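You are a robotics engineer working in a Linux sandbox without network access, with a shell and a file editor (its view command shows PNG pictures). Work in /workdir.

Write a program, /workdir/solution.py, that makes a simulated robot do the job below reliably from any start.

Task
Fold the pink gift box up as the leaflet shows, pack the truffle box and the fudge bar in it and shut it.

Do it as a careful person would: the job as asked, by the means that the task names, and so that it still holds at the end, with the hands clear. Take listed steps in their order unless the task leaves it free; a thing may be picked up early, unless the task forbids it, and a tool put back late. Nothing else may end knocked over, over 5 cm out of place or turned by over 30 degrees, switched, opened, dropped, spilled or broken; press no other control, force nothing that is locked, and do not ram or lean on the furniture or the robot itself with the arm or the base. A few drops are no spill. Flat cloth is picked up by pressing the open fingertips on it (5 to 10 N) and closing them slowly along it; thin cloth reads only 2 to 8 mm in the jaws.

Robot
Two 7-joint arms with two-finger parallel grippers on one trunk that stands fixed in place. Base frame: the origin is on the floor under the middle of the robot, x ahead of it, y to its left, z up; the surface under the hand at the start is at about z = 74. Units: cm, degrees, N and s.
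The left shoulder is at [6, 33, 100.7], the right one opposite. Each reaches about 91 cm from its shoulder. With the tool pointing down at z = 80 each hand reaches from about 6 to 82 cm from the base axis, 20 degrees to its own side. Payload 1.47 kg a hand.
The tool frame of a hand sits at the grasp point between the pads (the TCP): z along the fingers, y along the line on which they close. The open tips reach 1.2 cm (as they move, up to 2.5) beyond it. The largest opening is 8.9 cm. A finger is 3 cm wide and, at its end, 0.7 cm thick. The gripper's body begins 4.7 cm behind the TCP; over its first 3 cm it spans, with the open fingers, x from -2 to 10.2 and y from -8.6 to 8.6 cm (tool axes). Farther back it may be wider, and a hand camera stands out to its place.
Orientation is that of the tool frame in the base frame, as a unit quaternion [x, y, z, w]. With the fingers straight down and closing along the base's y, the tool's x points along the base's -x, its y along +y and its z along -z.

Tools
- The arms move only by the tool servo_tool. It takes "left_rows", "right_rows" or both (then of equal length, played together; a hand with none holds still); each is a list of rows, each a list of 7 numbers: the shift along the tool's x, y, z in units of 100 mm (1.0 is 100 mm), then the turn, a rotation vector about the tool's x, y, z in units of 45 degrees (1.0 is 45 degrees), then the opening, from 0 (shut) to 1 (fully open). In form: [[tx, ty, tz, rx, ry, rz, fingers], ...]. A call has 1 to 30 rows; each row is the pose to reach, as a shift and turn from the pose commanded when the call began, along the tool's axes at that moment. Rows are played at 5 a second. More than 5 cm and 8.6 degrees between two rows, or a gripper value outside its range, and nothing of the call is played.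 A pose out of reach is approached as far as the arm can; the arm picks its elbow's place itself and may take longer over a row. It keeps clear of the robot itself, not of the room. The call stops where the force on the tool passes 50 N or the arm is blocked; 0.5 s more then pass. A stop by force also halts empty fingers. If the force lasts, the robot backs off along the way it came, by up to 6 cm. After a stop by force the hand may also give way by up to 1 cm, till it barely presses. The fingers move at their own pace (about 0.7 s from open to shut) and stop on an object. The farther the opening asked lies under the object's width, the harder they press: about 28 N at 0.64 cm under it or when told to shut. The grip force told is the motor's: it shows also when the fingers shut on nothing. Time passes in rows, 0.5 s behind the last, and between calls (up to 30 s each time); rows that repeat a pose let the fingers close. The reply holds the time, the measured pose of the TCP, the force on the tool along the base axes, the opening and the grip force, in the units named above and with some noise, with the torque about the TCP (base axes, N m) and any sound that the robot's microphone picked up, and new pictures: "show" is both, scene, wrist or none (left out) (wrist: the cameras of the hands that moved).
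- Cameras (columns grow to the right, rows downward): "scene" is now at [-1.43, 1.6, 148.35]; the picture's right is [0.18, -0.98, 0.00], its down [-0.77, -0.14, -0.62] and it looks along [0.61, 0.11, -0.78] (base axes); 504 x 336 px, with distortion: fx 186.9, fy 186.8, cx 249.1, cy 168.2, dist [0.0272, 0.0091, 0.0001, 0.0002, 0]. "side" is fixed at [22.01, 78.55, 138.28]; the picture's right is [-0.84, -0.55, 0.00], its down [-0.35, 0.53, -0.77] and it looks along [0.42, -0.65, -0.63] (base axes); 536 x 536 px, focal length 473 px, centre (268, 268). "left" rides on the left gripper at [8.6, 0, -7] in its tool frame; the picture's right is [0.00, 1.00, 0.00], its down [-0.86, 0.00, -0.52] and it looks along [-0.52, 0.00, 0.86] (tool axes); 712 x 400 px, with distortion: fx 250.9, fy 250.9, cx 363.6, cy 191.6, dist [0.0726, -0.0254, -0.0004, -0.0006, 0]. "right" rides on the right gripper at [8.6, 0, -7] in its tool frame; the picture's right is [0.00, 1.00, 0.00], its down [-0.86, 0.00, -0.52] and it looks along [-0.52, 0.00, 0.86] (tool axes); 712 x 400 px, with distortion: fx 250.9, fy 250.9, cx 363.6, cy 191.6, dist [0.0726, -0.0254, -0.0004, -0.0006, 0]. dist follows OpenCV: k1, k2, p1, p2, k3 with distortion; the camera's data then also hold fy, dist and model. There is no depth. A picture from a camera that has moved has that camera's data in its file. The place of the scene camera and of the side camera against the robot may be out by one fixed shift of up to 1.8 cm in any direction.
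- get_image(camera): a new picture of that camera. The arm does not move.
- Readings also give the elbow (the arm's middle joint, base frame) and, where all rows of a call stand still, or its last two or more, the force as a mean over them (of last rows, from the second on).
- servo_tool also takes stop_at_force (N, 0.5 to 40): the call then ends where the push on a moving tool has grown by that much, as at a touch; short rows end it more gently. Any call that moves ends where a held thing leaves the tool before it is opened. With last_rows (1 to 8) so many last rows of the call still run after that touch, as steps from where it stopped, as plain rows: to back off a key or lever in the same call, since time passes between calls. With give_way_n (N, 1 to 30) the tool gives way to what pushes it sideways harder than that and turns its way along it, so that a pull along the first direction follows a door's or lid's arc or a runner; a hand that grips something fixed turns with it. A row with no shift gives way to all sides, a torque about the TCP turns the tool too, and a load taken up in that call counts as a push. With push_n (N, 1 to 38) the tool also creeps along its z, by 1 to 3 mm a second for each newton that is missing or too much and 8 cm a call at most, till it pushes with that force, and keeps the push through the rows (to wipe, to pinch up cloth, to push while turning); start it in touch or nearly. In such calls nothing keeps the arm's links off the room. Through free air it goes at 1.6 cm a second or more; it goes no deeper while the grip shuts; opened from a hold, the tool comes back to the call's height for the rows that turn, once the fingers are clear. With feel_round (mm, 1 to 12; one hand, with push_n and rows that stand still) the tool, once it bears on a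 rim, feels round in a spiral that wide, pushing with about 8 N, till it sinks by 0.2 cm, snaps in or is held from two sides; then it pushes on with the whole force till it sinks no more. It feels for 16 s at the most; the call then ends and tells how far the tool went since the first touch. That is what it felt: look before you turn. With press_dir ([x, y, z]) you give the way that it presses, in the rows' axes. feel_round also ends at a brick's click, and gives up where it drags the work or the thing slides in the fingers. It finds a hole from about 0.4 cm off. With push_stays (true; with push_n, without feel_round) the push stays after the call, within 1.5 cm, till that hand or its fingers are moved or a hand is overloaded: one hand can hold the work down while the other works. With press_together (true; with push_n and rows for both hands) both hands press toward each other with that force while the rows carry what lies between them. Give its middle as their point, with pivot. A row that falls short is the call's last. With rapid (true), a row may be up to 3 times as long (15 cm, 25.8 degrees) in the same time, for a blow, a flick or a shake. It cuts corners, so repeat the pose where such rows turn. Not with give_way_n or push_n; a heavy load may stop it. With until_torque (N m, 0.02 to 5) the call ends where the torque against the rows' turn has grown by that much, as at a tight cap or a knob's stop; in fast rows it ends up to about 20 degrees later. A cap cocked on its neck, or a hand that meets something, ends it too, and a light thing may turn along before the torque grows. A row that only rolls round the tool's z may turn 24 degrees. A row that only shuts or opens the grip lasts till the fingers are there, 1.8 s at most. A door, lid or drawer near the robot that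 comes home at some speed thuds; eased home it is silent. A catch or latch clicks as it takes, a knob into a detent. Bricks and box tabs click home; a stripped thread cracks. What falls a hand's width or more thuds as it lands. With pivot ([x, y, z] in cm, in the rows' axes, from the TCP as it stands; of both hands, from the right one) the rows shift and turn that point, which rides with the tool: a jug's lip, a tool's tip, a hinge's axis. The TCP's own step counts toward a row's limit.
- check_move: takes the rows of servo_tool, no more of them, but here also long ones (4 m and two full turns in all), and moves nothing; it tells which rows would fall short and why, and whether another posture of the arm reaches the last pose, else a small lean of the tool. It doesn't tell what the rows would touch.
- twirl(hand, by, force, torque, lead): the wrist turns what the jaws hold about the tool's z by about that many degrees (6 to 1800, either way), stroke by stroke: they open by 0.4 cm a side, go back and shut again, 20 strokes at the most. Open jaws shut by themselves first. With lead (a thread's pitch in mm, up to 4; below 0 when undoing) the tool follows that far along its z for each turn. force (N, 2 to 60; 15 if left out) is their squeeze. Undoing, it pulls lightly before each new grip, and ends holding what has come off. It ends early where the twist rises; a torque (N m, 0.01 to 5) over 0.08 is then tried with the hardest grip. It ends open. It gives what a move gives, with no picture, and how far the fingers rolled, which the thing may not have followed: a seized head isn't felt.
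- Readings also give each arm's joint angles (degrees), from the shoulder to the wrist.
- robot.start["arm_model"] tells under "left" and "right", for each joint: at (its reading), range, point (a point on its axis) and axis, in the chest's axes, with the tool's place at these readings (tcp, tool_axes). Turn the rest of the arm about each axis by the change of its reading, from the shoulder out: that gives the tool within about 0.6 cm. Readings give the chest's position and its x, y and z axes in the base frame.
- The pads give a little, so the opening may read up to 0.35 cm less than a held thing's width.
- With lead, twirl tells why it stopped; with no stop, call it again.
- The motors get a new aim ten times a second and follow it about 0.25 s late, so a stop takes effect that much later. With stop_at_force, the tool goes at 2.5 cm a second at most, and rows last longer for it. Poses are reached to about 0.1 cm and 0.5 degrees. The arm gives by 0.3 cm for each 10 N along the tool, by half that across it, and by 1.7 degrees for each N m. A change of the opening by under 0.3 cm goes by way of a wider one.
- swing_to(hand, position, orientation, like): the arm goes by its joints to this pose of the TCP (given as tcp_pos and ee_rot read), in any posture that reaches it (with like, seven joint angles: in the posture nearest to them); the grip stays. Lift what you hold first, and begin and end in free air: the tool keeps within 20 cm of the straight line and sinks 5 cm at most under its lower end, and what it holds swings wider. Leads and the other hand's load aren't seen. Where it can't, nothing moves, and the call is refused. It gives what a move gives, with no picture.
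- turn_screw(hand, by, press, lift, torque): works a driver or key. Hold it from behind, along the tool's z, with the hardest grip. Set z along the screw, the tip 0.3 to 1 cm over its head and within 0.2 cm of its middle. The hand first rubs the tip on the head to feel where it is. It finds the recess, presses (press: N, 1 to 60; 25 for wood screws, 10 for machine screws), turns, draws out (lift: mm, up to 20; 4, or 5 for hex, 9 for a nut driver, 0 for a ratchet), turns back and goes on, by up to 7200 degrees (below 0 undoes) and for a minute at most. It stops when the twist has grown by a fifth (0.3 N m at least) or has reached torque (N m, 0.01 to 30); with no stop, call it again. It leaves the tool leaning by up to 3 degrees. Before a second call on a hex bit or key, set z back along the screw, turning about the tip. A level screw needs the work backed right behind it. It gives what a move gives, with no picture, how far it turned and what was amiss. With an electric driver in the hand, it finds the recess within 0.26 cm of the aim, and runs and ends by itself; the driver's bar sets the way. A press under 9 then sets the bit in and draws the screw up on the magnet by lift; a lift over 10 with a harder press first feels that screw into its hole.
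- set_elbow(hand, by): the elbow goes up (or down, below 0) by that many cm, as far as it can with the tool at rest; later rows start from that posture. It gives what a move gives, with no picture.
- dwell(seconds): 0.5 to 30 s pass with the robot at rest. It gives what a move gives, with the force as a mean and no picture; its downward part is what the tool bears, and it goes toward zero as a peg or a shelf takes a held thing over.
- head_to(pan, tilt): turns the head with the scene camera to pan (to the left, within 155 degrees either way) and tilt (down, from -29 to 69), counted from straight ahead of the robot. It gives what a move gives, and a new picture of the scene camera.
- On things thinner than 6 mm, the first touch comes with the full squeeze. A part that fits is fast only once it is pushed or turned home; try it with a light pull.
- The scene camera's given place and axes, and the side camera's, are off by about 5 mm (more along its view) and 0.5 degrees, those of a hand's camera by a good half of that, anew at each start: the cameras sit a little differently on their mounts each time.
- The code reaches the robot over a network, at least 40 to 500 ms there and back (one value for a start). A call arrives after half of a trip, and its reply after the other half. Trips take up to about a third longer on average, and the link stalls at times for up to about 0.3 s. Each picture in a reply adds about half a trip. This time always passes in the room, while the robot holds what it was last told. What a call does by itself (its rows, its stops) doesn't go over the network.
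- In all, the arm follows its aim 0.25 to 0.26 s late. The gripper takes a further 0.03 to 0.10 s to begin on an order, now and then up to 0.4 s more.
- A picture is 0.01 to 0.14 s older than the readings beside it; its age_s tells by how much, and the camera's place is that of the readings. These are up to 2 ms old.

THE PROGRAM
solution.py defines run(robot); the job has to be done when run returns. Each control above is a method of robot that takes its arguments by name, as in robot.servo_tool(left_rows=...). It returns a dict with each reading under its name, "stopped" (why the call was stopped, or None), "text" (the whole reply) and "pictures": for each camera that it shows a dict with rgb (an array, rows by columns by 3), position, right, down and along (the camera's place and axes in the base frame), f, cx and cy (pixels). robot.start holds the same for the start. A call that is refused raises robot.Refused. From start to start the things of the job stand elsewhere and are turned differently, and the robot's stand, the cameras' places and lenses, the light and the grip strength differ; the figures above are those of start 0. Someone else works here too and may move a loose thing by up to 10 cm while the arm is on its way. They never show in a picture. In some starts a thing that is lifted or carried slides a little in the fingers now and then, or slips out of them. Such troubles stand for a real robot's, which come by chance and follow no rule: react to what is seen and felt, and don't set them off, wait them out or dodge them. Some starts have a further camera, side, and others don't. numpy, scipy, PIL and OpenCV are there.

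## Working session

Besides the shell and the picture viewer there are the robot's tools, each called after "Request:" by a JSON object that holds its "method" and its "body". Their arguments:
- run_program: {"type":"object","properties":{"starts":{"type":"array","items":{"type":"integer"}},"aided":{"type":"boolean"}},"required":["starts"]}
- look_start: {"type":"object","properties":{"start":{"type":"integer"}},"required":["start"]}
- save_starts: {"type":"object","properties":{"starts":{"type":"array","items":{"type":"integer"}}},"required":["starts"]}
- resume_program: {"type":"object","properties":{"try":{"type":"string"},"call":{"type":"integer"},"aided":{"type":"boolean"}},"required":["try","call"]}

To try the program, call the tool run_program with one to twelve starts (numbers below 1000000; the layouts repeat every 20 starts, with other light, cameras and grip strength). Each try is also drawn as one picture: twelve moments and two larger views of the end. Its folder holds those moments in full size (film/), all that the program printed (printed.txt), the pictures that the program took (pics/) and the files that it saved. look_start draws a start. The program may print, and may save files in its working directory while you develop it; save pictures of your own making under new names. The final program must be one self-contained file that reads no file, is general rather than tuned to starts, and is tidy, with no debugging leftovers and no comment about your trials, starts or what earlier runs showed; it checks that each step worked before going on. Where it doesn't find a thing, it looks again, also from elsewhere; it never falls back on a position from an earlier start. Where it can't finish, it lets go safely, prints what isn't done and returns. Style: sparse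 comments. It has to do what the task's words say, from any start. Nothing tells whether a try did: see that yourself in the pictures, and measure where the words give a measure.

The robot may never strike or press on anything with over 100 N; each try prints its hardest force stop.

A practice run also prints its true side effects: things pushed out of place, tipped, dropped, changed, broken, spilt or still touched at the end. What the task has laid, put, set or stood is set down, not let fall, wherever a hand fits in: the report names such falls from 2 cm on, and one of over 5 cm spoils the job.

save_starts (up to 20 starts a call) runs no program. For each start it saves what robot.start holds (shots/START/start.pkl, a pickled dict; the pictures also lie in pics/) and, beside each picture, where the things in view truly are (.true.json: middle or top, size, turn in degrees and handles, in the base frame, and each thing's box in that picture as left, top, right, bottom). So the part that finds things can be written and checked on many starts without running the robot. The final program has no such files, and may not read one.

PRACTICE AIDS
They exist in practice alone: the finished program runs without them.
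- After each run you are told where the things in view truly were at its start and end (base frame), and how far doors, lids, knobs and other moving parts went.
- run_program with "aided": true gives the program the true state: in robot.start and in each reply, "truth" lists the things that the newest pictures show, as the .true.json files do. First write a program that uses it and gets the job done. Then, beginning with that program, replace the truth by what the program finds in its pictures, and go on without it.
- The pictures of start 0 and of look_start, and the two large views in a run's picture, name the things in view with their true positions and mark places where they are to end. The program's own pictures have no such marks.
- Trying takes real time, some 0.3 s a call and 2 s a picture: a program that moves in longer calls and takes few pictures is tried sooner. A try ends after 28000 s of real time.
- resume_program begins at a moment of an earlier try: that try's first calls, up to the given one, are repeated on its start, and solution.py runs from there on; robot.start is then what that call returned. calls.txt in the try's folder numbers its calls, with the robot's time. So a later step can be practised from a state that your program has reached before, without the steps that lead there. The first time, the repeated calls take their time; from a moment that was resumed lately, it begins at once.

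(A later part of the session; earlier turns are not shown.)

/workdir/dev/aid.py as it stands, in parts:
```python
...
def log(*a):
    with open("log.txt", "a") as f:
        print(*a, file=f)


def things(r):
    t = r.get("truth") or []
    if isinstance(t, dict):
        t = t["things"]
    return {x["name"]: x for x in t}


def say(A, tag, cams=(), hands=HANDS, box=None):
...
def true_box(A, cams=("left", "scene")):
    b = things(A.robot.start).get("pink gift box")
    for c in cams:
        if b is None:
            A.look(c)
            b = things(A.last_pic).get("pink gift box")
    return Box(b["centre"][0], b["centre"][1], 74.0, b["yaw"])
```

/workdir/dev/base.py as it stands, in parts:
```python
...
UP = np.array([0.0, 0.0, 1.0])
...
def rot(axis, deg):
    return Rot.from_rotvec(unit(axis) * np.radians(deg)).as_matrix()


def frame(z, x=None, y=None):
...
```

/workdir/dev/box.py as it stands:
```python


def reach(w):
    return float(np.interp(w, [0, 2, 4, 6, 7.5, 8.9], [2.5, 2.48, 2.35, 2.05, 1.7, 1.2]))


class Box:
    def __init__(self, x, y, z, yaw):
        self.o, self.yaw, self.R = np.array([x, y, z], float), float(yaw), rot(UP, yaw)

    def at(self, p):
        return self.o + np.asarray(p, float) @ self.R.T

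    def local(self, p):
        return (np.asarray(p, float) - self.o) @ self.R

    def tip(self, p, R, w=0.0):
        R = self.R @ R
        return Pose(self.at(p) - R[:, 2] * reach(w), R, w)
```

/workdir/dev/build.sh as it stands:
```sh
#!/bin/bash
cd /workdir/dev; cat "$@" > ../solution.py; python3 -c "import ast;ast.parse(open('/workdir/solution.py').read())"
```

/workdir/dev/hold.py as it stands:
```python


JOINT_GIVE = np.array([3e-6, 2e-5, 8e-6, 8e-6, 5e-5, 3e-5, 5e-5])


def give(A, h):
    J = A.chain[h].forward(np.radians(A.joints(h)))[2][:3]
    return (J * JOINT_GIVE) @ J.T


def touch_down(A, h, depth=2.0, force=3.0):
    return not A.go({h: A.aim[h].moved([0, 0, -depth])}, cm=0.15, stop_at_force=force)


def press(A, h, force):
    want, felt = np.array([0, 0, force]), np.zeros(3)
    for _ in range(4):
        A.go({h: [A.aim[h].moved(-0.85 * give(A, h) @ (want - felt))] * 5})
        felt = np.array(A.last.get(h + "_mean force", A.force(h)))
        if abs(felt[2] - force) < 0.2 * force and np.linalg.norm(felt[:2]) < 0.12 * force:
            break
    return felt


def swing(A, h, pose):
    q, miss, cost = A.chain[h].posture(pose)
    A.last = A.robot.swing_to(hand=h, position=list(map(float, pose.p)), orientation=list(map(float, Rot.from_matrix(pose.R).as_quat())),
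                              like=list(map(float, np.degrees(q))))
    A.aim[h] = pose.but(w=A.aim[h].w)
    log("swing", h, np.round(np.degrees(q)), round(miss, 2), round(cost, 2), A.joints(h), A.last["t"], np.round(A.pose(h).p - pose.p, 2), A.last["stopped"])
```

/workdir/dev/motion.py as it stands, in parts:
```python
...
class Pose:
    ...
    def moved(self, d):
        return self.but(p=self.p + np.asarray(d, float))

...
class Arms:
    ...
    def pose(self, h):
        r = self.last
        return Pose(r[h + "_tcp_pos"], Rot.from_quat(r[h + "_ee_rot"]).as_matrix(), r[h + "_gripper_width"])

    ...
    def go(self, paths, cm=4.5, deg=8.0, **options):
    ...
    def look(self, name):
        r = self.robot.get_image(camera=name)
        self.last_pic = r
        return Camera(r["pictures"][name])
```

View /workdir/pics/leaf.png

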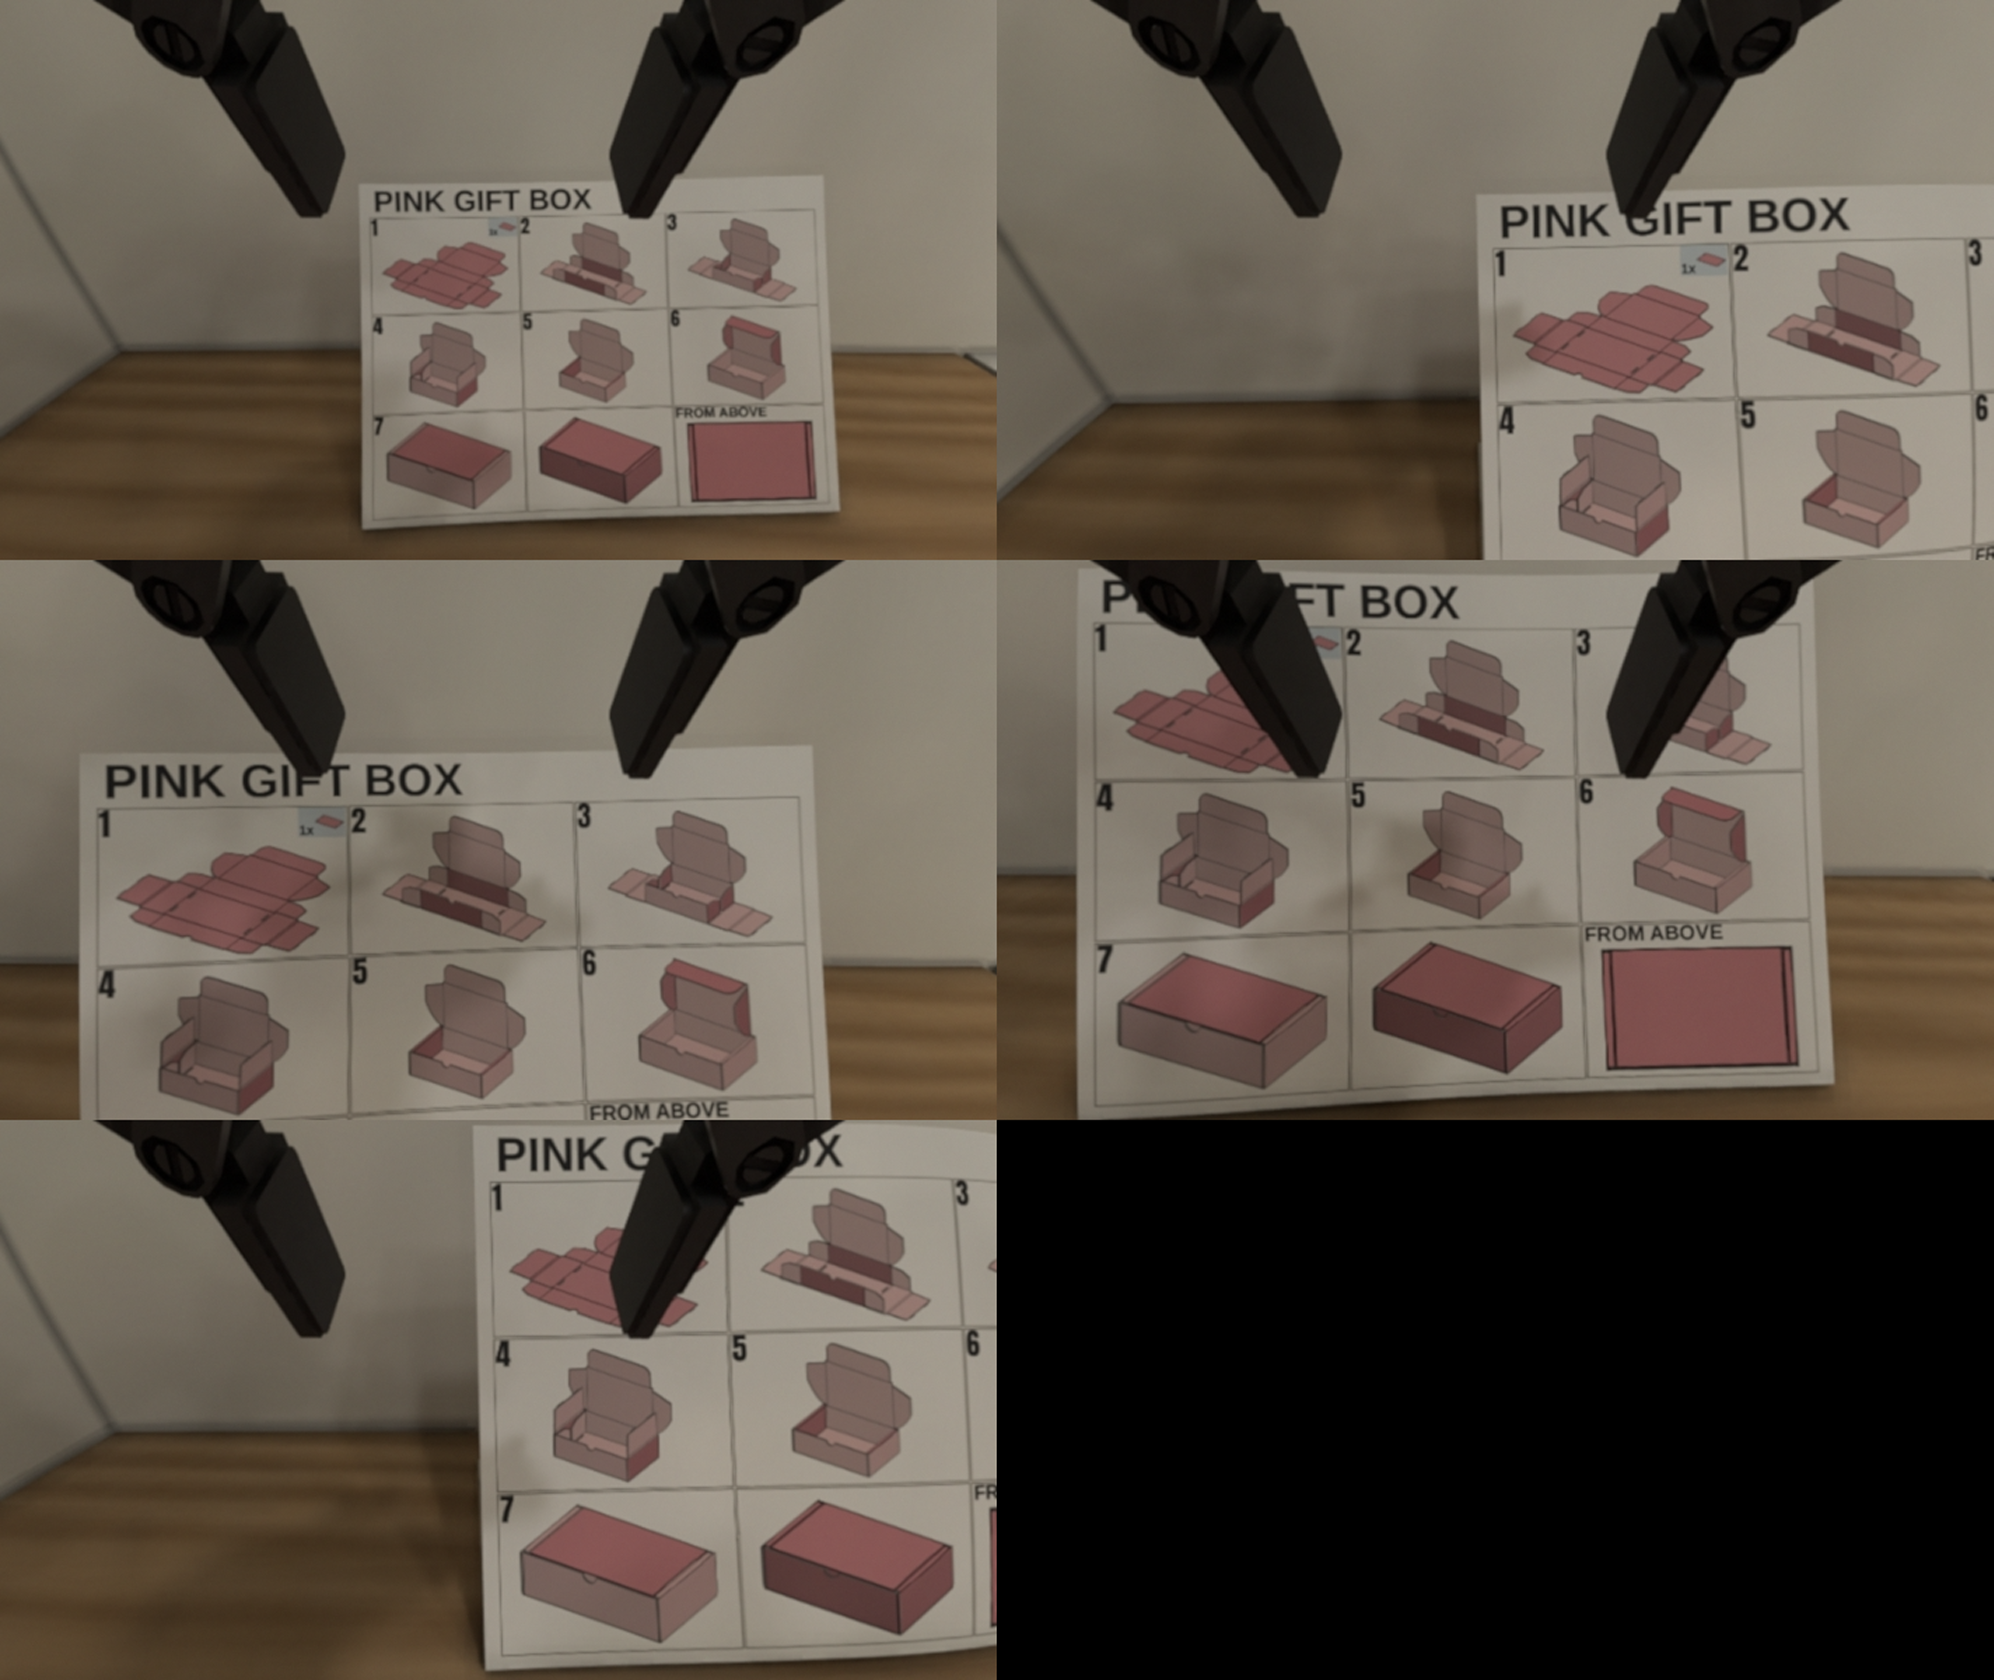

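View /workdir/pics/blank0.png

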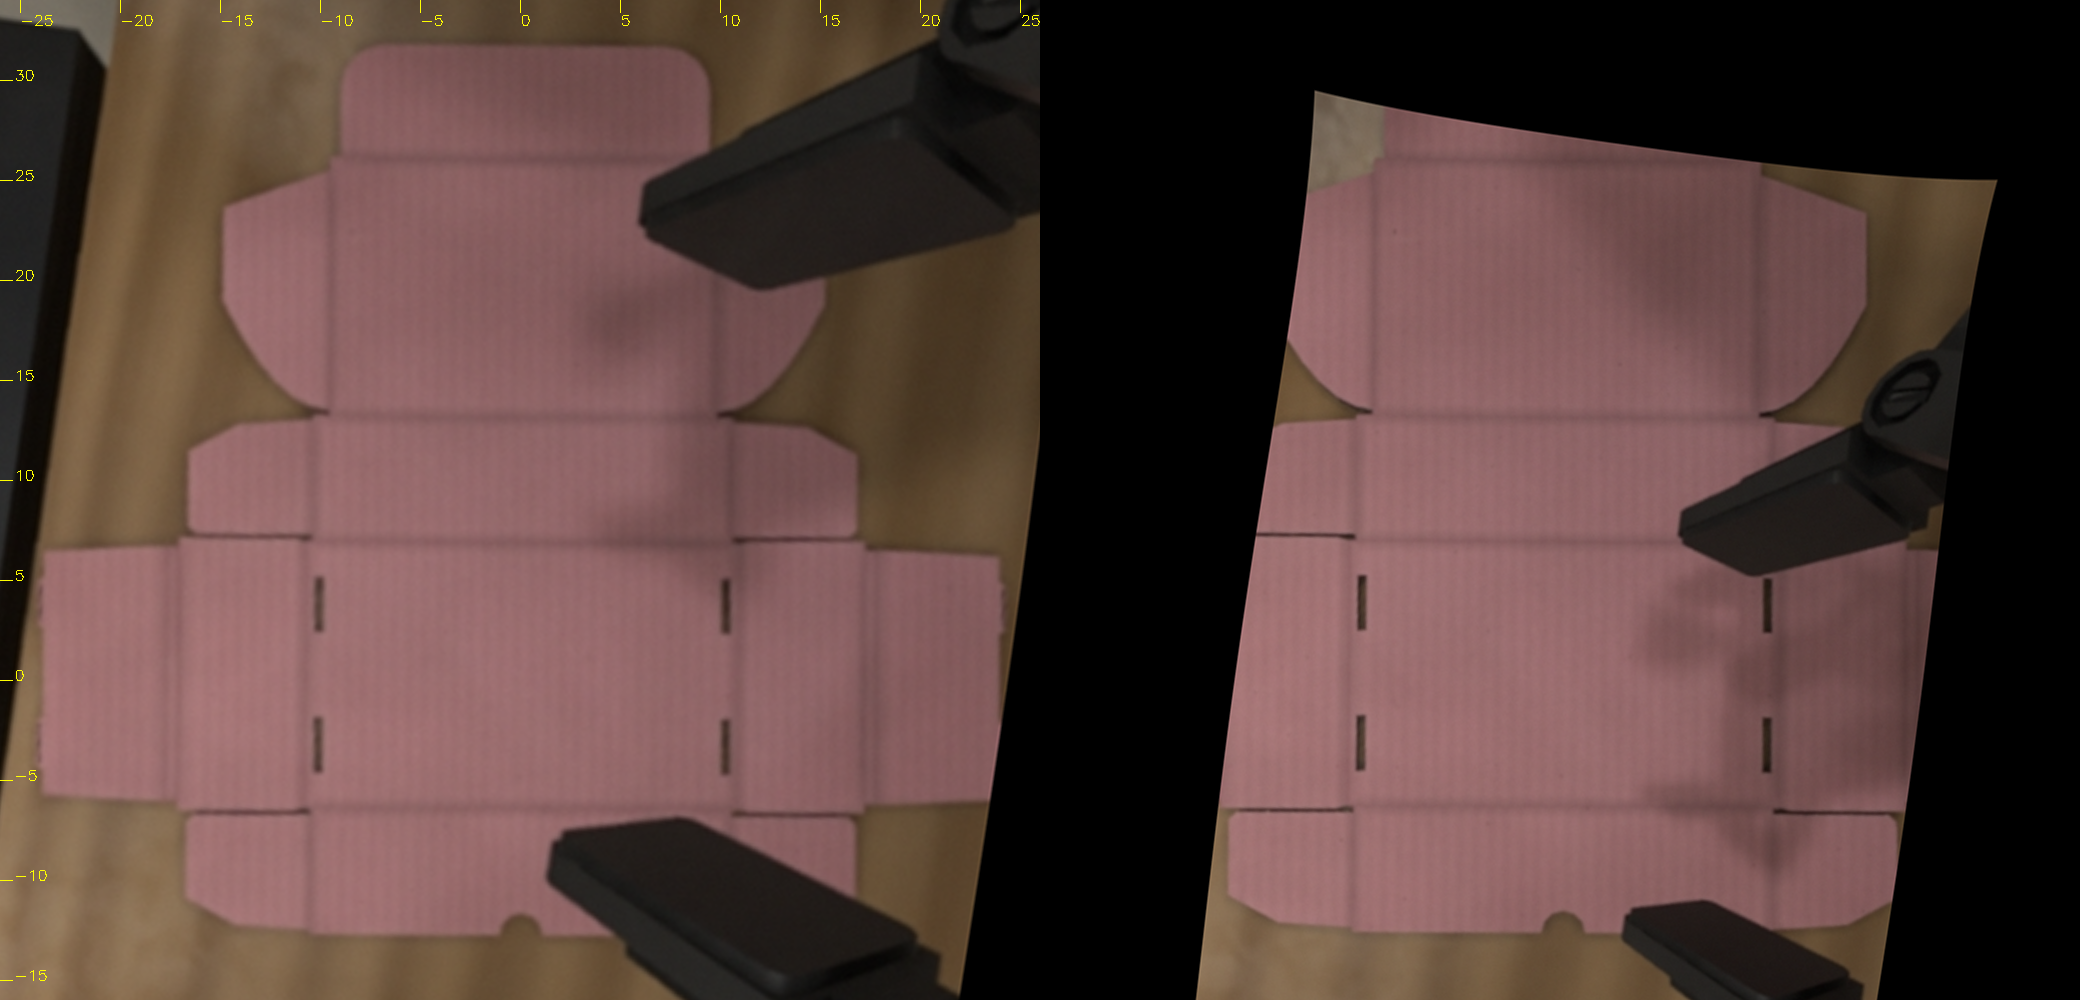

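View /workdir/pics/fing.png

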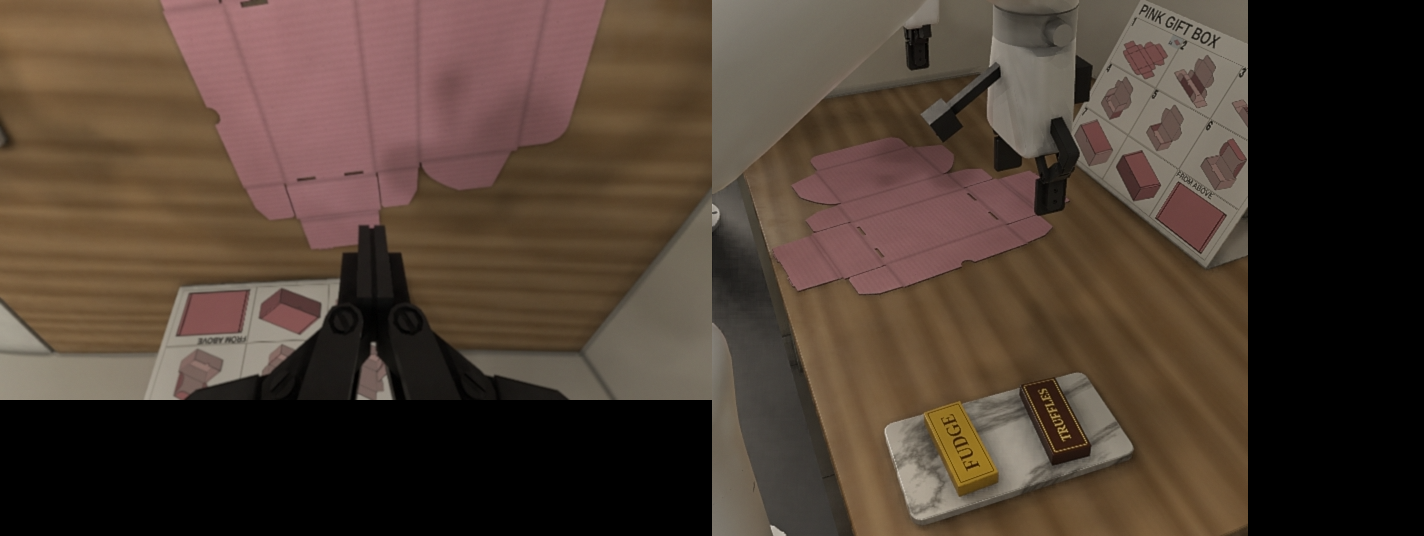

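```bash
cd /workdir/dev; cat > e5.py <<'EOF'


def run(robot):
    A = Arms(robot)
    B = true_box(A)
    RH = frame([-0.57, 0, -0.82], x=[-1, 0, 0])
    W = 4.5
    out, al = np.array([0, -1.0, 0]), np.array([1.0, 0, 0])
    hinge = np.array([-4.0, -6.65, 0])
    R0 = frame([0, 0, -1], x=-out)
    Y = R0[:, 1]
    def blade(s, z, pitch, roll, yaw, pt, w=W):
        # roll>0: +y finger high; yaw>0: +y finger ahead; pitch>0: hand leans outward
        R = rot(np.cross(Y, -out), yaw) @ rot(np.cross(Y, UP), roll) @ rot(np.cross(UP, out), pitch) @ R0
        p = hinge + out * s + UP * z + Y * pt[1] - R @ np.array([pt[0], pt[1], reach(w) - pt[2]])
        return Pose(B.at(p), B.R @ R, w)
    e = W / 2 + 0.7
    C1, C2 = (1.5, e, 0), (1.5, -e, 0.6)
    L = 6.3
    swing(A, "right", B.tip([4, -1, 20], RH))
    swing(A, "left", blade(L + 1, 20, -1.5, -1.5, 4, C1))
    A.go({"left": blade(L + 0.8, 0.8, -1.5, -1.5, 4, C1), "right": B.tip([4, -1, 1.8], RH)})
    touch_down(A, "left")
    z0 = 0.8 + A.pose("left").p[2] - blade(L + 0.8, 0.8, -1.5, -1.5, 4, C1).p[2]
    hinge[2] = z0 + 0.05
    A.go({"left": blade(L + 0.8, 0.1, -1.5, -1.5, 4, C1)})
    touch_down(A, "right")
    log(z0, press(A, "right", 18))
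    def arc(a, over):
        r = np.radians(a)
        return L * np.cos(r) - over, L * np.sin(r)
    over = 0.45
    path = [blade(L + 0.3, 0, -1.5, -1.5, 4, C1), blade(L, 0, -1.5, -1.5, 4, C1), blade(L - over / 2, 0, -1.5, -1.5, 4, C1), blade(L - over, 0, -1.5, -1.5, 4, C1)]
    A.go({"left": path + [path[-1]] * 3})
    say(A, "touch %s" % A.last.get("left_mean force"), [], ["left"], box=B)
    path = [blade(*arc(a, over), -1.5, -1.5 + 7.5 * a / 7, 4, C1) for a in (2, 4.5, 7)]
    path += [blade(*arc(7, over), 0, 6, y, C1) for y in (2, 0)]
    path += [blade(*arc(7, over), 0, 6, y, C2) for y in (-2, -4)]
    path += [blade(*arc(a, over), b, 6, -4, C2) for a, b in ((10, 6), (13, 12), (16, 18), (20, 24))]
    A.go({"left": path + [path[-1]] * 3})
    say(A, "scoop %s" % A.last.get("left_mean force"), ["left"], ["left"], box=B)
    C3 = (1.5, 0, 1.0)
    for top in (25, 30, 40, 50, 60, 75, 90, 105, 120):
        if top <= 60:
            q = lambda a: blade(*arc(a, 0.2), 28, 0, 0, C3)
        else:
            q = lambda a: blade(5 * np.cos(np.radians(a)) + .15, 5 * np.sin(np.radians(a)), 28, 0, 0, (1.5, 0, 0)) if a > 60 else blade(*arc(a, 0.2), 28, 0, 0, C3)
        A.go({"left": [q(a) for a in np.arange(20, top, 5)] + [q(top)] * 6})
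        say(A, "to %d %s" % (top, A.last.get("left_mean force")), ["left"], ["left"], box=B)
        A.go({"left": [q(a) for a in np.arange(top, 20, -5)] + [q(20)] * 5})
        say(A, "back %s" % A.last.get("left_mean force"), ["left"], [], box=B)
    A.last = robot.dwell(seconds=20)
    say(A, "later", ["left"], box=B)
    A.last = robot.dwell(seconds=30)
    say(A, "later", ["left"], box=B)
    A.go({"left": A.aim["left"].moved([0, 0, 15]), "right": A.aim["right"].moved([0, 0, 15])})
EOF
./build.sh base.py kin.py motion.py box.py hold.py aid.py e5.py
```

```text
(no output)
```

Request:
{"method": "run_program", "body": {"starts": [7], "aided": true}}

```text
start 7: the program ran to its end; ended at 147 s after 54 calls; force stops 0; side effects: none; picture: runs/013_start7/film.png
truly, at the start (base frame, cm): pink gift box middle [48.2, 17.1, 74.1], turned -87.0 degrees; truffle box middle [61.8, -11.3, 76.1], turned 131.0 degrees; pink gift box inside top [48.6, 17.2, 74.3], turned -87.0 degrees; fudge bar middle [54.0, -19.0, 76.1], turned 138.0 degrees; pink gift box left front ear middle [37.7, 30.0, 74.1], turned to -0.0 degrees (shut 90.0, open 0.0); pink gift box left outer wall middle [47.4, 31.1, 74.1], turned to 0.0 degrees (shut 90.0, open 0.0); pink gift box right inner wall middle [49.5, -3.7, 74.1], turned to 0.0 degrees (shut 90.0, open 0.0); pink gift box left wall top middle [47.2, 34.6, 74.1], turned to 0.0 degrees (shut 90.0, open 0.0); marble slab middle [57.9, -15.2, 74.6], turned 135.0 degrees; pink gift box front wall middle [38.4, 16.6, 74.1], turned to 0.0 degrees (shut 90.0, open 0.0); pink gift box left inner wall middle [47.0, 38.0, 74.1], turned to 0.0 degrees (shut 90.0, open 0.0); pink gift box right wall top middle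 [49.3, -0.3, 74.1], turned to 0.0 degrees (shut 90.0, open 0.0); pink gift box left back ear middle [57.1, 31.2, 74.1], turned to 0.0 degrees (shut 90.0, open 0.0); pink gift box right front ear middle [39.4, 3.1, 74.1], turned to -0.0 degrees (shut 90.0, open 0.0); pink gift box right outer wall middle [49.0, 3.2, 74.1], turned to 0.0 degrees (shut 90.0, open 0.0); pink gift box back wall middle [58.0, 17.7, 74.1], turned to -0.0 degrees (shut 90.0, open 0.0)
truly, at the end (base frame, cm): pink gift box middle [48.6, 16.9, 74.1], turned -89.0 degrees; truffle box middle [61.8, -11.3, 76.1], turned 131.0 degrees; pink gift box inside top [49.0, 16.9, 74.3], turned -89.0 degrees; fudge bar middle [54.0, -19.0, 76.1], turned 138.0 degrees; pink gift box front wall middle [38.8, 16.7, 74.2], turned to 0.3 degrees (shut 90.0, open 0.0); pink gift box right outer wall middle [48.8, 2.9, 74.2], turned to 0.0 degrees (shut 90.0, open 0.0); pink gift box right front ear middle [39.1, 3.3, 74.2], turned to -0.0 degrees (shut 90.0, open 0.0); pink gift box right wall top middle [48.8, -0.6, 74.2], turned to -0.0 degrees (shut 90.0, open 0.0); pink gift box left front ear middle [38.7, 30.2, 74.2], turned to -0.0 degrees (shut 90.0, open 0.0); pink gift box back wall middle [58.4, 17.0, 74.1], turned to 0.0 degrees (shut 90.0, open 0.0); pink gift box right back ear middle [58.4, 3.5, 74.2], turned to 0.0 degrees (shut 90.0, open 0.0); pink gift box right inner wall middle [48.9, -4.0, 74.2], turned to -0.0 degrees (shut 90.0, open 0.0); pink gift box left outer wall middle [48.4, 30.9, 74.2], turned to 0.1 degrees (shut 90.0, open 0.0); pink gift box left wall top middle [48.3, 34.4, 74.2], turned to 0.0 degrees (shut 90.0, open 0.0); pink gift box lid middle [68.0, 17.2, 74.2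], turned to 0.0 degrees (shut 90.0, open 0.0); pink gift box right lid wing middle [68.3, 5.1, 74.2], turned to 0.0 degrees (shut 90.0, open 0.0)
truly, parts that move: pink gift box left front ear turns from 90 (shut) to 0 (open) degrees: -0 at the start, -0 to -0 on the way, -0 at the end; pink gift box left outer wall turns from 90 (shut) to 0 (open) degrees: 0 at the start, 0 to 0.1 on the way, 0.1 at the end; pink gift box right inner wall turns from 90 (shut) to 0 (open) degrees: 0 at the start, 0 to 0 on the way, -0 at the end; pink gift box left wall top turns from 90 (shut) to 0 (open) degrees: 0 at the start, 0 to 0 on the way, 0 at the end; pink gift box front wall turns from 90 (shut) to 0 (open) degrees: 0 at the start, 0 to 0.3 on the way, 0.3 at the end; pink gift box left inner wall turns from 90 (shut) to 0 (open) degrees: 0 at the start, 0 to 0 on the way, -0 at the end; pink gift box right wall top turns from 90 (shut) to 0 (open) degrees: 0 at the start, 0 to 0 on the way, -0 at the end; pink gift box left back ear turns from 90 (shut) to 0 (open) degrees: 0 at the start, 0 to 0 on the way, -0 at the end
```

```bash
cd /workdir/dev; ./lg 1
```

```text
== 013_start7/
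swing right [ 37.  15.   4. 109.  41.  42. -80.] 0.0 0.09 [ 38.5  14.6   1.6 108.3  41.6  42.5 -80.6] 2.0 [0.03 0.03 0.09] None
swing left [ 26. -33.   0. 147.  -0.  68.  34.] 0.0 0.05 [ 24.5 -33.4   1.6 147.2   0.5  68.2  32.5] 6.7 [ 0.03 -0.04  0.01] None
0.06008493952623439 [ 0.84  1.48 17.94]
touch [-7.05, -0.78, 5.12] |  l tip[-3.92, -14.58, 0.2] f[-0.0, -6.0, 5.7] |  
scoop [0.12, 0.26, -0.39] |  l tip[-3.97, -13.51, 1.43] f[0.3, 0.6, -0.9] |  box[48.7, 17.0, 74.1] y-89.0 t0 
to 25 [-0.18, -0.04, 0.09] |  l tip[-4.05, -13.0, 1.19] f[0.9, 0.2, -0.1] |  box[48.7, 17.0, 74.1] y-89.0 t0 
back [-0.46, -0.23, 3.03] |  |  box[48.7, 17.0, 74.1] y-89.0 t0 
to 30 [-0.05, 0.0, 0.17] |  l tip[-4.08, -12.78, 1.66] f[0.1, 0.1, -0.3] |  box[48.7, 17.0, 74.1] y-89.0 t0 
back [-0.82, -0.43, 4.27] |  |  box[48.7, 17.0, 74.1] y-89.0 t0 
to 40 [-0.14, 0.05, 0.18] |  l tip[-4.04, -12.14, 2.53] f[-0.8, -0.4, -0.3] |  box[48.7, 17.0, 74.1] y-89.0 t0 
back [0.14, 0.05, 0.94] |  |  box[48.7, 17.0, 74.1] y-89.0 t0 
to 50 [0.23, -0.23, 0.16] |  l tip[-3.99, -11.28, 3.27] f[0.7, -0.5, 0.0] |  box[48.7, 17.0, 74.1] y-89.0 t0 
back [-0.76, 0.34, 5.42] |  |  box[48.7, 17.0, 74.1] y-89.0 t0 
to 60 [-0.08, 0.12, -0.07] |  l tip[-4.03, -10.47, 4.03] f[0.3, -0.3, -0.5] |  box[48.7, 17.0, 74.1] y-89.0 t0 
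back [-0.41, -0.16, 4.5] |  |  box[48.7, 17.0, 74.1] y-89.0 t0 
to 75 [-0.05, 0.18, 0.11] |  l tip[-3.99, -9.43, 4.17] f[-0.4, -0.6, -0.3] |  box[48.7, 17.0, 74.1] y-89.0 t0 
back [-0.58, 0.26, 4.48] |  |  box[48.7, 17.0, 74.1] y-89.0 t0 
to 90 [0.04, -0.05, -0.2] |  l tip[-4.09, -8.15, 4.33] f[0.2, -0.3, 0.1] |  box[48.7, 17.0, 74.1] y-89.0 t0 
back [0.29, -0.01, 3.0] |  |  box[48.7, 17.0, 74.1] y-89.0 t0 
to 105 [0.13, 0.03, -0.16] |  l tip[-4.02, -6.85, 4.21] f[-1.1, -0.2, 0.0] |  box[48.7, 17.0, 74.1] y-89.0 t0 
back [0.34, 1.03, 3.4] |  |  box[48.7, 17.0, 74.1] y-89.0 t0 
to 120 [0.0, -0.03, -0.03] |  l tip[-4.04, -5.68, 3.67] f[-0.3, 0.1, -0.4] |  box[48.7, 17.0, 74.1] y-89.0 t0 
back [-0.59, 0.56, 8.03] |  |  box[48.7, 17.0, 74.1] y-89.0 t0 
later |  l tip[-4.03, -13.1, 0.77] f[-0.3, 0.1, 7.8] r tip[4.07, -0.96, 1.07] f[-0.8, 0.7, 16.4] |  box[48.7, 17.0, 74.1] y-89.0 t0 
later |  l tip[-4.03, -13.1, 0.77] f[-1.1, 0.1, 7.9] r tip[4.07, -0.97, 1.07] f[-0.6, 2.3, 16.2] |  box[48.7, 17.0, 74.1] y-89.0 t0 
```

```bash
cd /workdir/dev
cat >> aid.py <<'EOF'


PIVOTS = {"front wall": (0, -6.65), "back wall": (0, 6.65), "right outer wall": (10.83, 0), "left outer wall": (-10.83, 0)}
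FLAT = {"right inner wall": ((17.8, 0), ["right outer wall"]), "left inner wall": ((-17.8, 0), ["left outer wall"]),
        "right wall top": ((17.13, 0), ["right outer wall"]), "left wall top": ((-17.13, 0), ["left outer wall"]),
        "lid": ((0, 12.96), ["back wall"]), "tuck flap": ((0, 25.88), ["back wall", "lid"])}


def fit_box(T, old=None):
    P, Q = [], []
    n = "pink gift box"
    if n in T:
        P.append((0, 0)), Q.append(T[n]["centre"][:2])
    for k, p in PIVOTS.items():
        if n + " " + k in T:
            P.append(p), Q.append(T[n + " " + k]["pivot"][:2])
    for k, (p, need) in FLAT.items():
        if n + " " + k in T and T[n + " " + k]["pivot"][2] < 74.35:
            P.append(p), Q.append(T[n + " " + k]["pivot"][:2])
    if len(P) < 2:
        return old
    P, Q = np.array(P, float), np.array(Q, float)
    a, b = P - P.mean(0), Q - Q.mean(0)
    yaw = np.degrees(np.arctan2((a[:, 0] * b[:, 1] - a[:, 1] * b[:, 0]).sum(), (a * b).sum()))
    o = Q.mean(0) - rot(UP, yaw)[:2, :2] @ P.mean(0)
    return Box(o[0], o[1], 74.0, yaw)


def refit(A, B, cams=("scene",), tag="fit"):
    T = {}
    for c in cams:
        A.look(c)
        T.update(things(A.last_pic))
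    N = fit_box(T, B)
    log(tag, np.round(B.local(N.o)[:2], 2), round(N.yaw - B.yaw, 1))
    return N
EOF
cat > e5.py <<'EOF'


def run(robot):
    A = Arms(robot)
    B = refit(A, true_box(A), ("left", "scene"))
    RH = frame([-0.57, 0, -0.82], x=[-1, 0, 0])
    W = 4.5
    out = np.array([0, -1.0, 0])
    hinge = np.array([-2.0, -6.65, 0])
    R0 = frame([0, 0, -1], x=-out)
    Y = R0[:, 1]
    def blade(s, z, pitch, roll, yaw, pt, w=W):
        R = rot(np.cross(Y, -out), yaw) @ rot(np.cross(Y, UP), roll) @ rot(np.cross(UP, out), pitch) @ R0
        p = hinge + out * s + UP * z + Y * pt[1] - R @ np.array([pt[0], pt[1], reach(w) - pt[2]])
        return Pose(B.at(p), B.R @ R, w)
    def corner(tag, pt, cams=("left",)):
        q = A.pose("left")
        c = B.local(q.p + q.R @ np.array([pt[0], pt[1], reach(W) - pt[2]]))
        say(A, "%s c%s f%s" % (tag, np.round(c, 2), np.round(B.R.T @ A.last.get("left_mean force", np.zeros(3)), 1)), cams, [], box=B)
    e = W / 2 + 0.7
    C1, C2 = (1.5, e, 0), (1.5, -e, 0.6)
    L = 6.3
    swing(A, "right", B.tip([3, 1, 20], RH))
    swing(A, "left", blade(L + 1, 20, -1.5, -1.5, 4, C1))
    A.go({"left": blade(L + 1.0, 0.8, -1.5, -1.5, 4, C1), "right": B.tip([3, 1, 1.8], RH)})
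    touch_down(A, "left")
    corner("table", C1, ())
    z0 = 0.8 + A.pose("left").p[2] - blade(L + 1.0, 0.8, -1.5, -1.5, 4, C1).p[2]
    hinge[2] = z0 + 0.1
    A.go({"left": blade(L + 1.0, 0.1, -1.5, -1.5, 4, C1)})
    touch_down(A, "right")
    B = refit(A, B, ("left", "right"), "after touch")
    log(z0, press(A, "right", 19))
    B = refit(A, B, ("left", "right"), "after press")
    def arc(a, over):
        r = np.radians(a)
        return L * np.cos(r) - over, L * np.sin(r)
    for over in (0.55, 0.75):
        path = [blade(L + d, 0, -1.5, -1.5, 4, C1) for d in (0.3, 0, -over / 2, -over)]
        A.go({"left": path + [path[-1]] * 3})
        corner("touch", C1)
        for a in (2, 4.5, 7):
            A.go({"left": [blade(*arc(a, over), -1.5, -1.5 + 7.5 * a / 7, 4, C1)] * 3})
            corner("lift %s" % a, C1)
        for y, c in ((0, C1), (-4, C2)):
            A.go({"left": [blade(*arc(7, over), 0, 6, y, c)] * 3})
            corner("yaw %s" % y, c)
        for a, b in ((10, 6), (13, 12), (16, 18), (20, 24)):
            A.go({"left": [blade(*arc(a, over), b, 6, -4, C2)] * 3})
            corner("up %s" % a, C2)
        if things(A.last_pic)["pink gift box front wall"]["now"] > 10:
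            break
        A.go({"left": [blade(L + 1.5, 2, -1.5, -1.5, 4, C1), blade(L + 1.0, 0.1, -1.5, -1.5, 4, C1)]})
        B = refit(A, B, ("left", "right"), "after try")
    else:
        return
    C3 = (1.5, 0, 1.0)
    def q(a):
        r = np.radians(a)
        return blade(*arc(a, 0.2), 28, 0, 0, C3) if a <= 60 else blade(5 * np.cos(r) + .15, 5 * np.sin(r), 28, 0, 0, (1.5, 0, 0))
    for top in (30, 40, 50, 60, 75, 90, 105, 120):
        A.go({"left": [q(a) for a in np.arange(25, top, 5)] + [q(top)] * 6})
        say(A, "to %d %s" % (top, A.last.get("left_mean force")), ["left"], [], box=B)
        A.go({"left": [q(a) for a in np.arange(top, 24, -5)] + [q(24)] * 5})
        say(A, "back %s" % A.last.get("left_mean force"), ["left"], [], box=B)
    A.last = robot.dwell(seconds=20)
    say(A, "later", ["left"], [], box=B)
    A.last = robot.dwell(seconds=30)
    say(A, "later", ["left"], [], box=B)
    A.go({"left": A.aim["left"].moved([0, 0, 15]), "right": A.aim["right"].moved([0, 0, 15])})
EOF
./build.sh base.py kin.py motion.py box.py hold.py aid.py e5.py
```

```text
(no output)
```

Request:
{"method": "run_program", "body": {"starts": [7], "aided": true}}

```text
start 7: the program ran to its end; ended at 55 s after 62 calls; force stops 0; side effects: gift is still touched; picture: runs/014_start7/film.png
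truly, at the start (base frame, cm): pink gift box middle [48.2, 17.1, 74.1], turned -87.0 degrees; truffle box middle [61.8, -11.3, 76.1], turned 131.0 degrees; pink gift box inside top [48.6, 17.2, 74.3], turned -87.0 degrees; fudge bar middle [54.0, -19.0, 76.1], turned 138.0 degrees; pink gift box left front ear middle [37.7, 30.0, 74.1], turned to -0.0 degrees (shut 90.0, open 0.0); pink gift box left outer wall middle [47.4, 31.1, 74.1], turned to 0.0 degrees (shut 90.0, open 0.0); pink gift box right inner wall middle [49.5, -3.7, 74.1], turned to 0.0 degrees (shut 90.0, open 0.0); pink gift box left wall top middle [47.2, 34.6, 74.1], turned to 0.0 degrees (shut 90.0, open 0.0); marble slab middle [57.9, -15.2, 74.6], turned 135.0 degrees; pink gift box front wall middle [38.4, 16.6, 74.1], turned to 0.0 degrees (shut 90.0, open 0.0); pink gift box left inner wall middle [47.0, 38.0, 74.1], turned to 0.0 degrees (shut 90.0, open 0.0); pink gift box right wall top middle [49.3, -0.3, 74.1], turned to 0.0 degrees (shut 90.0, open 0.0); pink gift box left back ear middle [57.1, 31.2, 74.1], turned to 0.0 degrees (shut 90.0, open 0.0); pink gift box right front ear middle [39.4, 3.1, 74.1], turned to -0.0 degrees (shut 90.0, open 0.0); pink gift box right outer wall middle [49.0, 3.2, 74.1], turned to 0.0 degrees (shut 90.0, open 0.0); pink gift box back wall middle [58.0, 17.7, 74.1], turned to -0.0 degrees (shut 90.0, open 0.0)
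truly, at the end (base frame, cm): pink gift box middle [48.6, 17.1, 74.1], turned -88.0 degrees; truffle box middle [61.8, -11.3, 76.1], turned 131.0 degrees; pink gift box inside top [49.0, 17.1, 74.3], turned -88.0 degrees; fudge bar middle [54.0, -19.0, 76.1], turned 138.0 degrees; pink gift box front wall middle [38.8, 16.8, 74.2], turned to 1.0 degrees (shut 90.0, open 0.0); pink gift box right outer wall middle [49.0, 3.1, 74.2], turned to 0.1 degrees (shut 90.0, open 0.0); pink gift box back wall middle [58.4, 17.4, 74.1], turned to 0.0 degrees (shut 90.0, open 0.0); pink gift box left front ear middle [38.5, 30.3, 74.2], turned to 0.0 degrees (shut 90.0, open 0.0); pink gift box right back ear middle [58.7, 3.9, 74.2], turned to 0.0 degrees (shut 90.0, open 0.0); pink gift box right wall top middle [49.1, -0.4, 74.2], turned to -0.0 degrees (shut 90.0, open 0.0); pink gift box right front ear middle [39.4, 3.3, 74.2], turned to 0.0 degrees (shut 90.0, open 0.0); pink gift box right inner wall middle [49.3, -3.8, 74.2], turned to -0.0 degrees (shut 90.0, open 0.0); pink gift box left outer wall middle [48.2, 31.1, 74.1], turned to 0.0 degrees (shut 90.0, open 0.0); pink gift box lid middle [68.0, 17.7, 74.2], turned to -0.0 degrees (shut 90.0, open 0.0); pink gift box left back ear middle [57.9, 30.9, 74.2], turned to 0.0 degrees (shut 90.0, open 0.0); pink gift box right lid wing middle [68.6, 5.7, 74.2], turned to 0.0 degrees (shut 90.0, open 0.0)
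truly, parts that move: pink gift box left front ear turns from 90 (shut) to 0 (open) degrees: -0 at the start, -0 to -0 on the way, 0 at the end; pink gift box left outer wall turns from 90 (shut) to 0 (open) degrees: 0 at the start, 0 to 0 on the way, 0 at the end; pink gift box right inner wall turns from 90 (shut) to 0 (open) degrees: 0 at the start, 0 to 0 on the way, -0 at the end; pink gift box left wall top turns from 90 (shut) to 0 (open) degrees: 0 at the start, 0 to 0 on the way, -0 at the end; pink gift box front wall turns from 90 (shut) to 0 (open) degrees: 0 at the start, 0 to 2.6 on the way, 1 at the end; pink gift box left inner wall turns from 90 (shut) to 0 (open) degrees: 0 at the start, 0 to 0 on the way, 0 at the end; pink gift box right wall top turns from 90 (shut) to 0 (open) degrees: 0 at the start, 0 to 0 on the way, -0 at the end; pink gift box left back ear turns from 90 (shut) to 0 (open) degrees: 0 at the start, 0 to 0 on the way, 0 at the end
```

```bash
cd /workdir/dev; ./lg 1
```

```text
== 014_start7/
fit [-0.02  0.01] 0.4
swing right [ 35.  19.   5. 103.  39.  44. -80.] 0.0 0.09 [ 35.2  18.8   4.7 102.7  39.5  43.8 -79.7] 2.3 [ 0.01 -0.02 -0.03] None
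swing left [ 30. -31.   0. 146.  -0.  68.  37.] 0.0 0.05 [ 29.3 -30.9   0.4 145.5  -0.2  67.6  37.3] 7.0 [ 0.01 -0.01  0.03] None
table c[  0.87 -13.99   0.1 ] f[0. 0. 0.] |  |  stopped in row 7 (left hand): the force on the tool changed 
after touch [-0.07  0.04] -0.1
0.08008493952623041 [ 1.74  2.05 17.94]
after press [0. 0.] 0.0
touch c[  0.96 -12.57   0.1 ] f[ 0.5 -2.  -0.4] |  |  box[48.2, 17.2, 74.1] y-87.0 t0 
lift 2 c[  0.98 -12.55   0.27] f[ 0.2 -2.6 -0.4] |  |  box[48.2, 17.2, 74.1] y-87.0 t0 
lift 4.5 c[  0.98 -12.56   0.61] f[ 0.5 -3.2  0.2] |  | F=1 box[48.2, 17.2, 74.1] y-87.0 t0 
lift 7 c[  0.96 -12.55   0.85] f[ 0.6 -2.5 -0.5] |  | F=1 box[48.2, 17.2, 74.1] y-87.0 t0 
yaw 0 c[  0.85 -12.63   0.78] f[-0.8 -6.   0.3] |  |  box[48.4, 17.1, 74.1] y-87.0 t0 
yaw -4 c[ -5.08 -12.66   0.86] f[-1.5 -5.1 -0.6] |  |  box[48.4, 17.1, 74.1] y-87.0 t0 
up 10 c[ -5.03 -12.61   1.14] f[-2.  -4.3 -0.7] |  | F=3 box[48.5, 17.1, 74.1] y-88.0 t0 
up 13 c[ -4.88 -12.29   1.45] f[0.4 0.2 0. ] |  | F=1 box[48.6, 17.1, 74.1] y-88.0 t0 
up 16 c[ -4.92 -12.16   1.88] f[0.1 0.1 0.4] |  | F=1 box[48.6, 17.1, 74.1] y-88.0 t0 
up 20 c[ -4.82 -12.03   2.29] f[-0.1  0.   0.3] |  | F=1 box[48.6, 17.1, 74.1] y-88.0 t0 
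after try [0.11 0.38] -1.6
touch c[  1.24 -10.9    2.99] f[ 0.  -0.1 -0.2] |  | F=1 box[48.6, 17.1, 74.1] y-88.0 t0 
lift 2 c[  1.17 -11.01   3.24] f[ 0.5 -0.  -0.3] |  | F=1 box[48.6, 17.1, 74.1] y-88.0 t0 
lift 4.5 c[  1.21 -11.03   3.48] f[-0.4 -0.4 -1. ] |  | F=1 box[48.6, 17.1, 74.1] y-88.0 t0 
lift 7 c[  1.11 -11.07   3.73] f[ 0.  -0.2 -0.2] |  | F=1 box[48.6, 17.1, 74.1] y-88.0 t0 
yaw 0 c[  1.17 -11.09   3.69] f[-0.3  0.1 -0. ] |  | F=1 box[48.6, 17.1, 74.1] y-88.0 t0 
yaw -4 c[ -4.75 -10.42   3.36] f[0.5 0.2 0. ] |  | F=1 box[48.6, 17.1, 74.1] y-88.0 t0 
up 10 c[ -4.77 -10.49   3.66] f[ 0.1 -0.2 -0.1] |  | F=1 box[48.6, 17.1, 74.1] y-88.0 t0 
up 13 c[ -4.83 -10.58   4.04] f[0.2 0.2 0.1] |  | F=1 box[48.6, 17.1, 74.1] y-88.0 t0 
up 16 c[ -4.88 -10.59   4.31] f[-0.1 -0.2 -0.1] |  | F=1 box[48.6, 17.1, 74.1] y-88.0 t0 
up 20 c[ -4.87 -10.59   4.31] f[0. 0. 0.] |  | F=1 box[48.6, 17.1, 74.1] y-88.0 t0 
after try [0. 0.] 0.0
```

```bash
cd /workdir/runs/014_start7; sed -n 36,46p calls.txt | cut -c1-420
```

```text
36 35.9 s get_image
37 37.0 s servo_tool
38 37.0 s get_image
39 37.2 s get_image
40 39.3 s servo_tool
41 39.4 s get_image
42 40.6 s servo_tool
43 40.7 s get_image
44 43.2 s servo_tool
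45 43.3 s get_image
46 44.5 s servo_tool
```

```bash
cd /workdir/dev; cat >> aid.py <<'EOF'


def _trace(A, dense, i, j):
    skip = ("t:", "left_", "right_", "chest", "head pan", "time")
    notes = [l for l in A.last["text"].split("\n") if l.strip() and not l.startswith(skip)]
    off = {h: round(float(np.linalg.norm(A.pose(h).p - v[j - 1].p)), 1) for h, v in dense.items()}
    if (notes and not (A.last["stopped"] and len(notes) == 1)) or (max(off.values()) > 1.2 and not A.last["stopped"]):
        log("   !", off, " / ".join(notes)[:330])


Arms.trace = _trace
EOF
sed -i 's/hinge = np.array(\[-2.0, -6.65, 0\])/hinge = np.array([-4.6, -6.65, 0])/; s/B.tip(\[3, 1, 20\]/B.tip([1, 2, 20]/; s/B.tip(\[3, 1, 1.8\]/B.tip([1, 2, 1.8]/' e5.py
./build.sh base.py kin.py motion.py box.py hold.py aid.py e5.py
```

```text
(no output)
```

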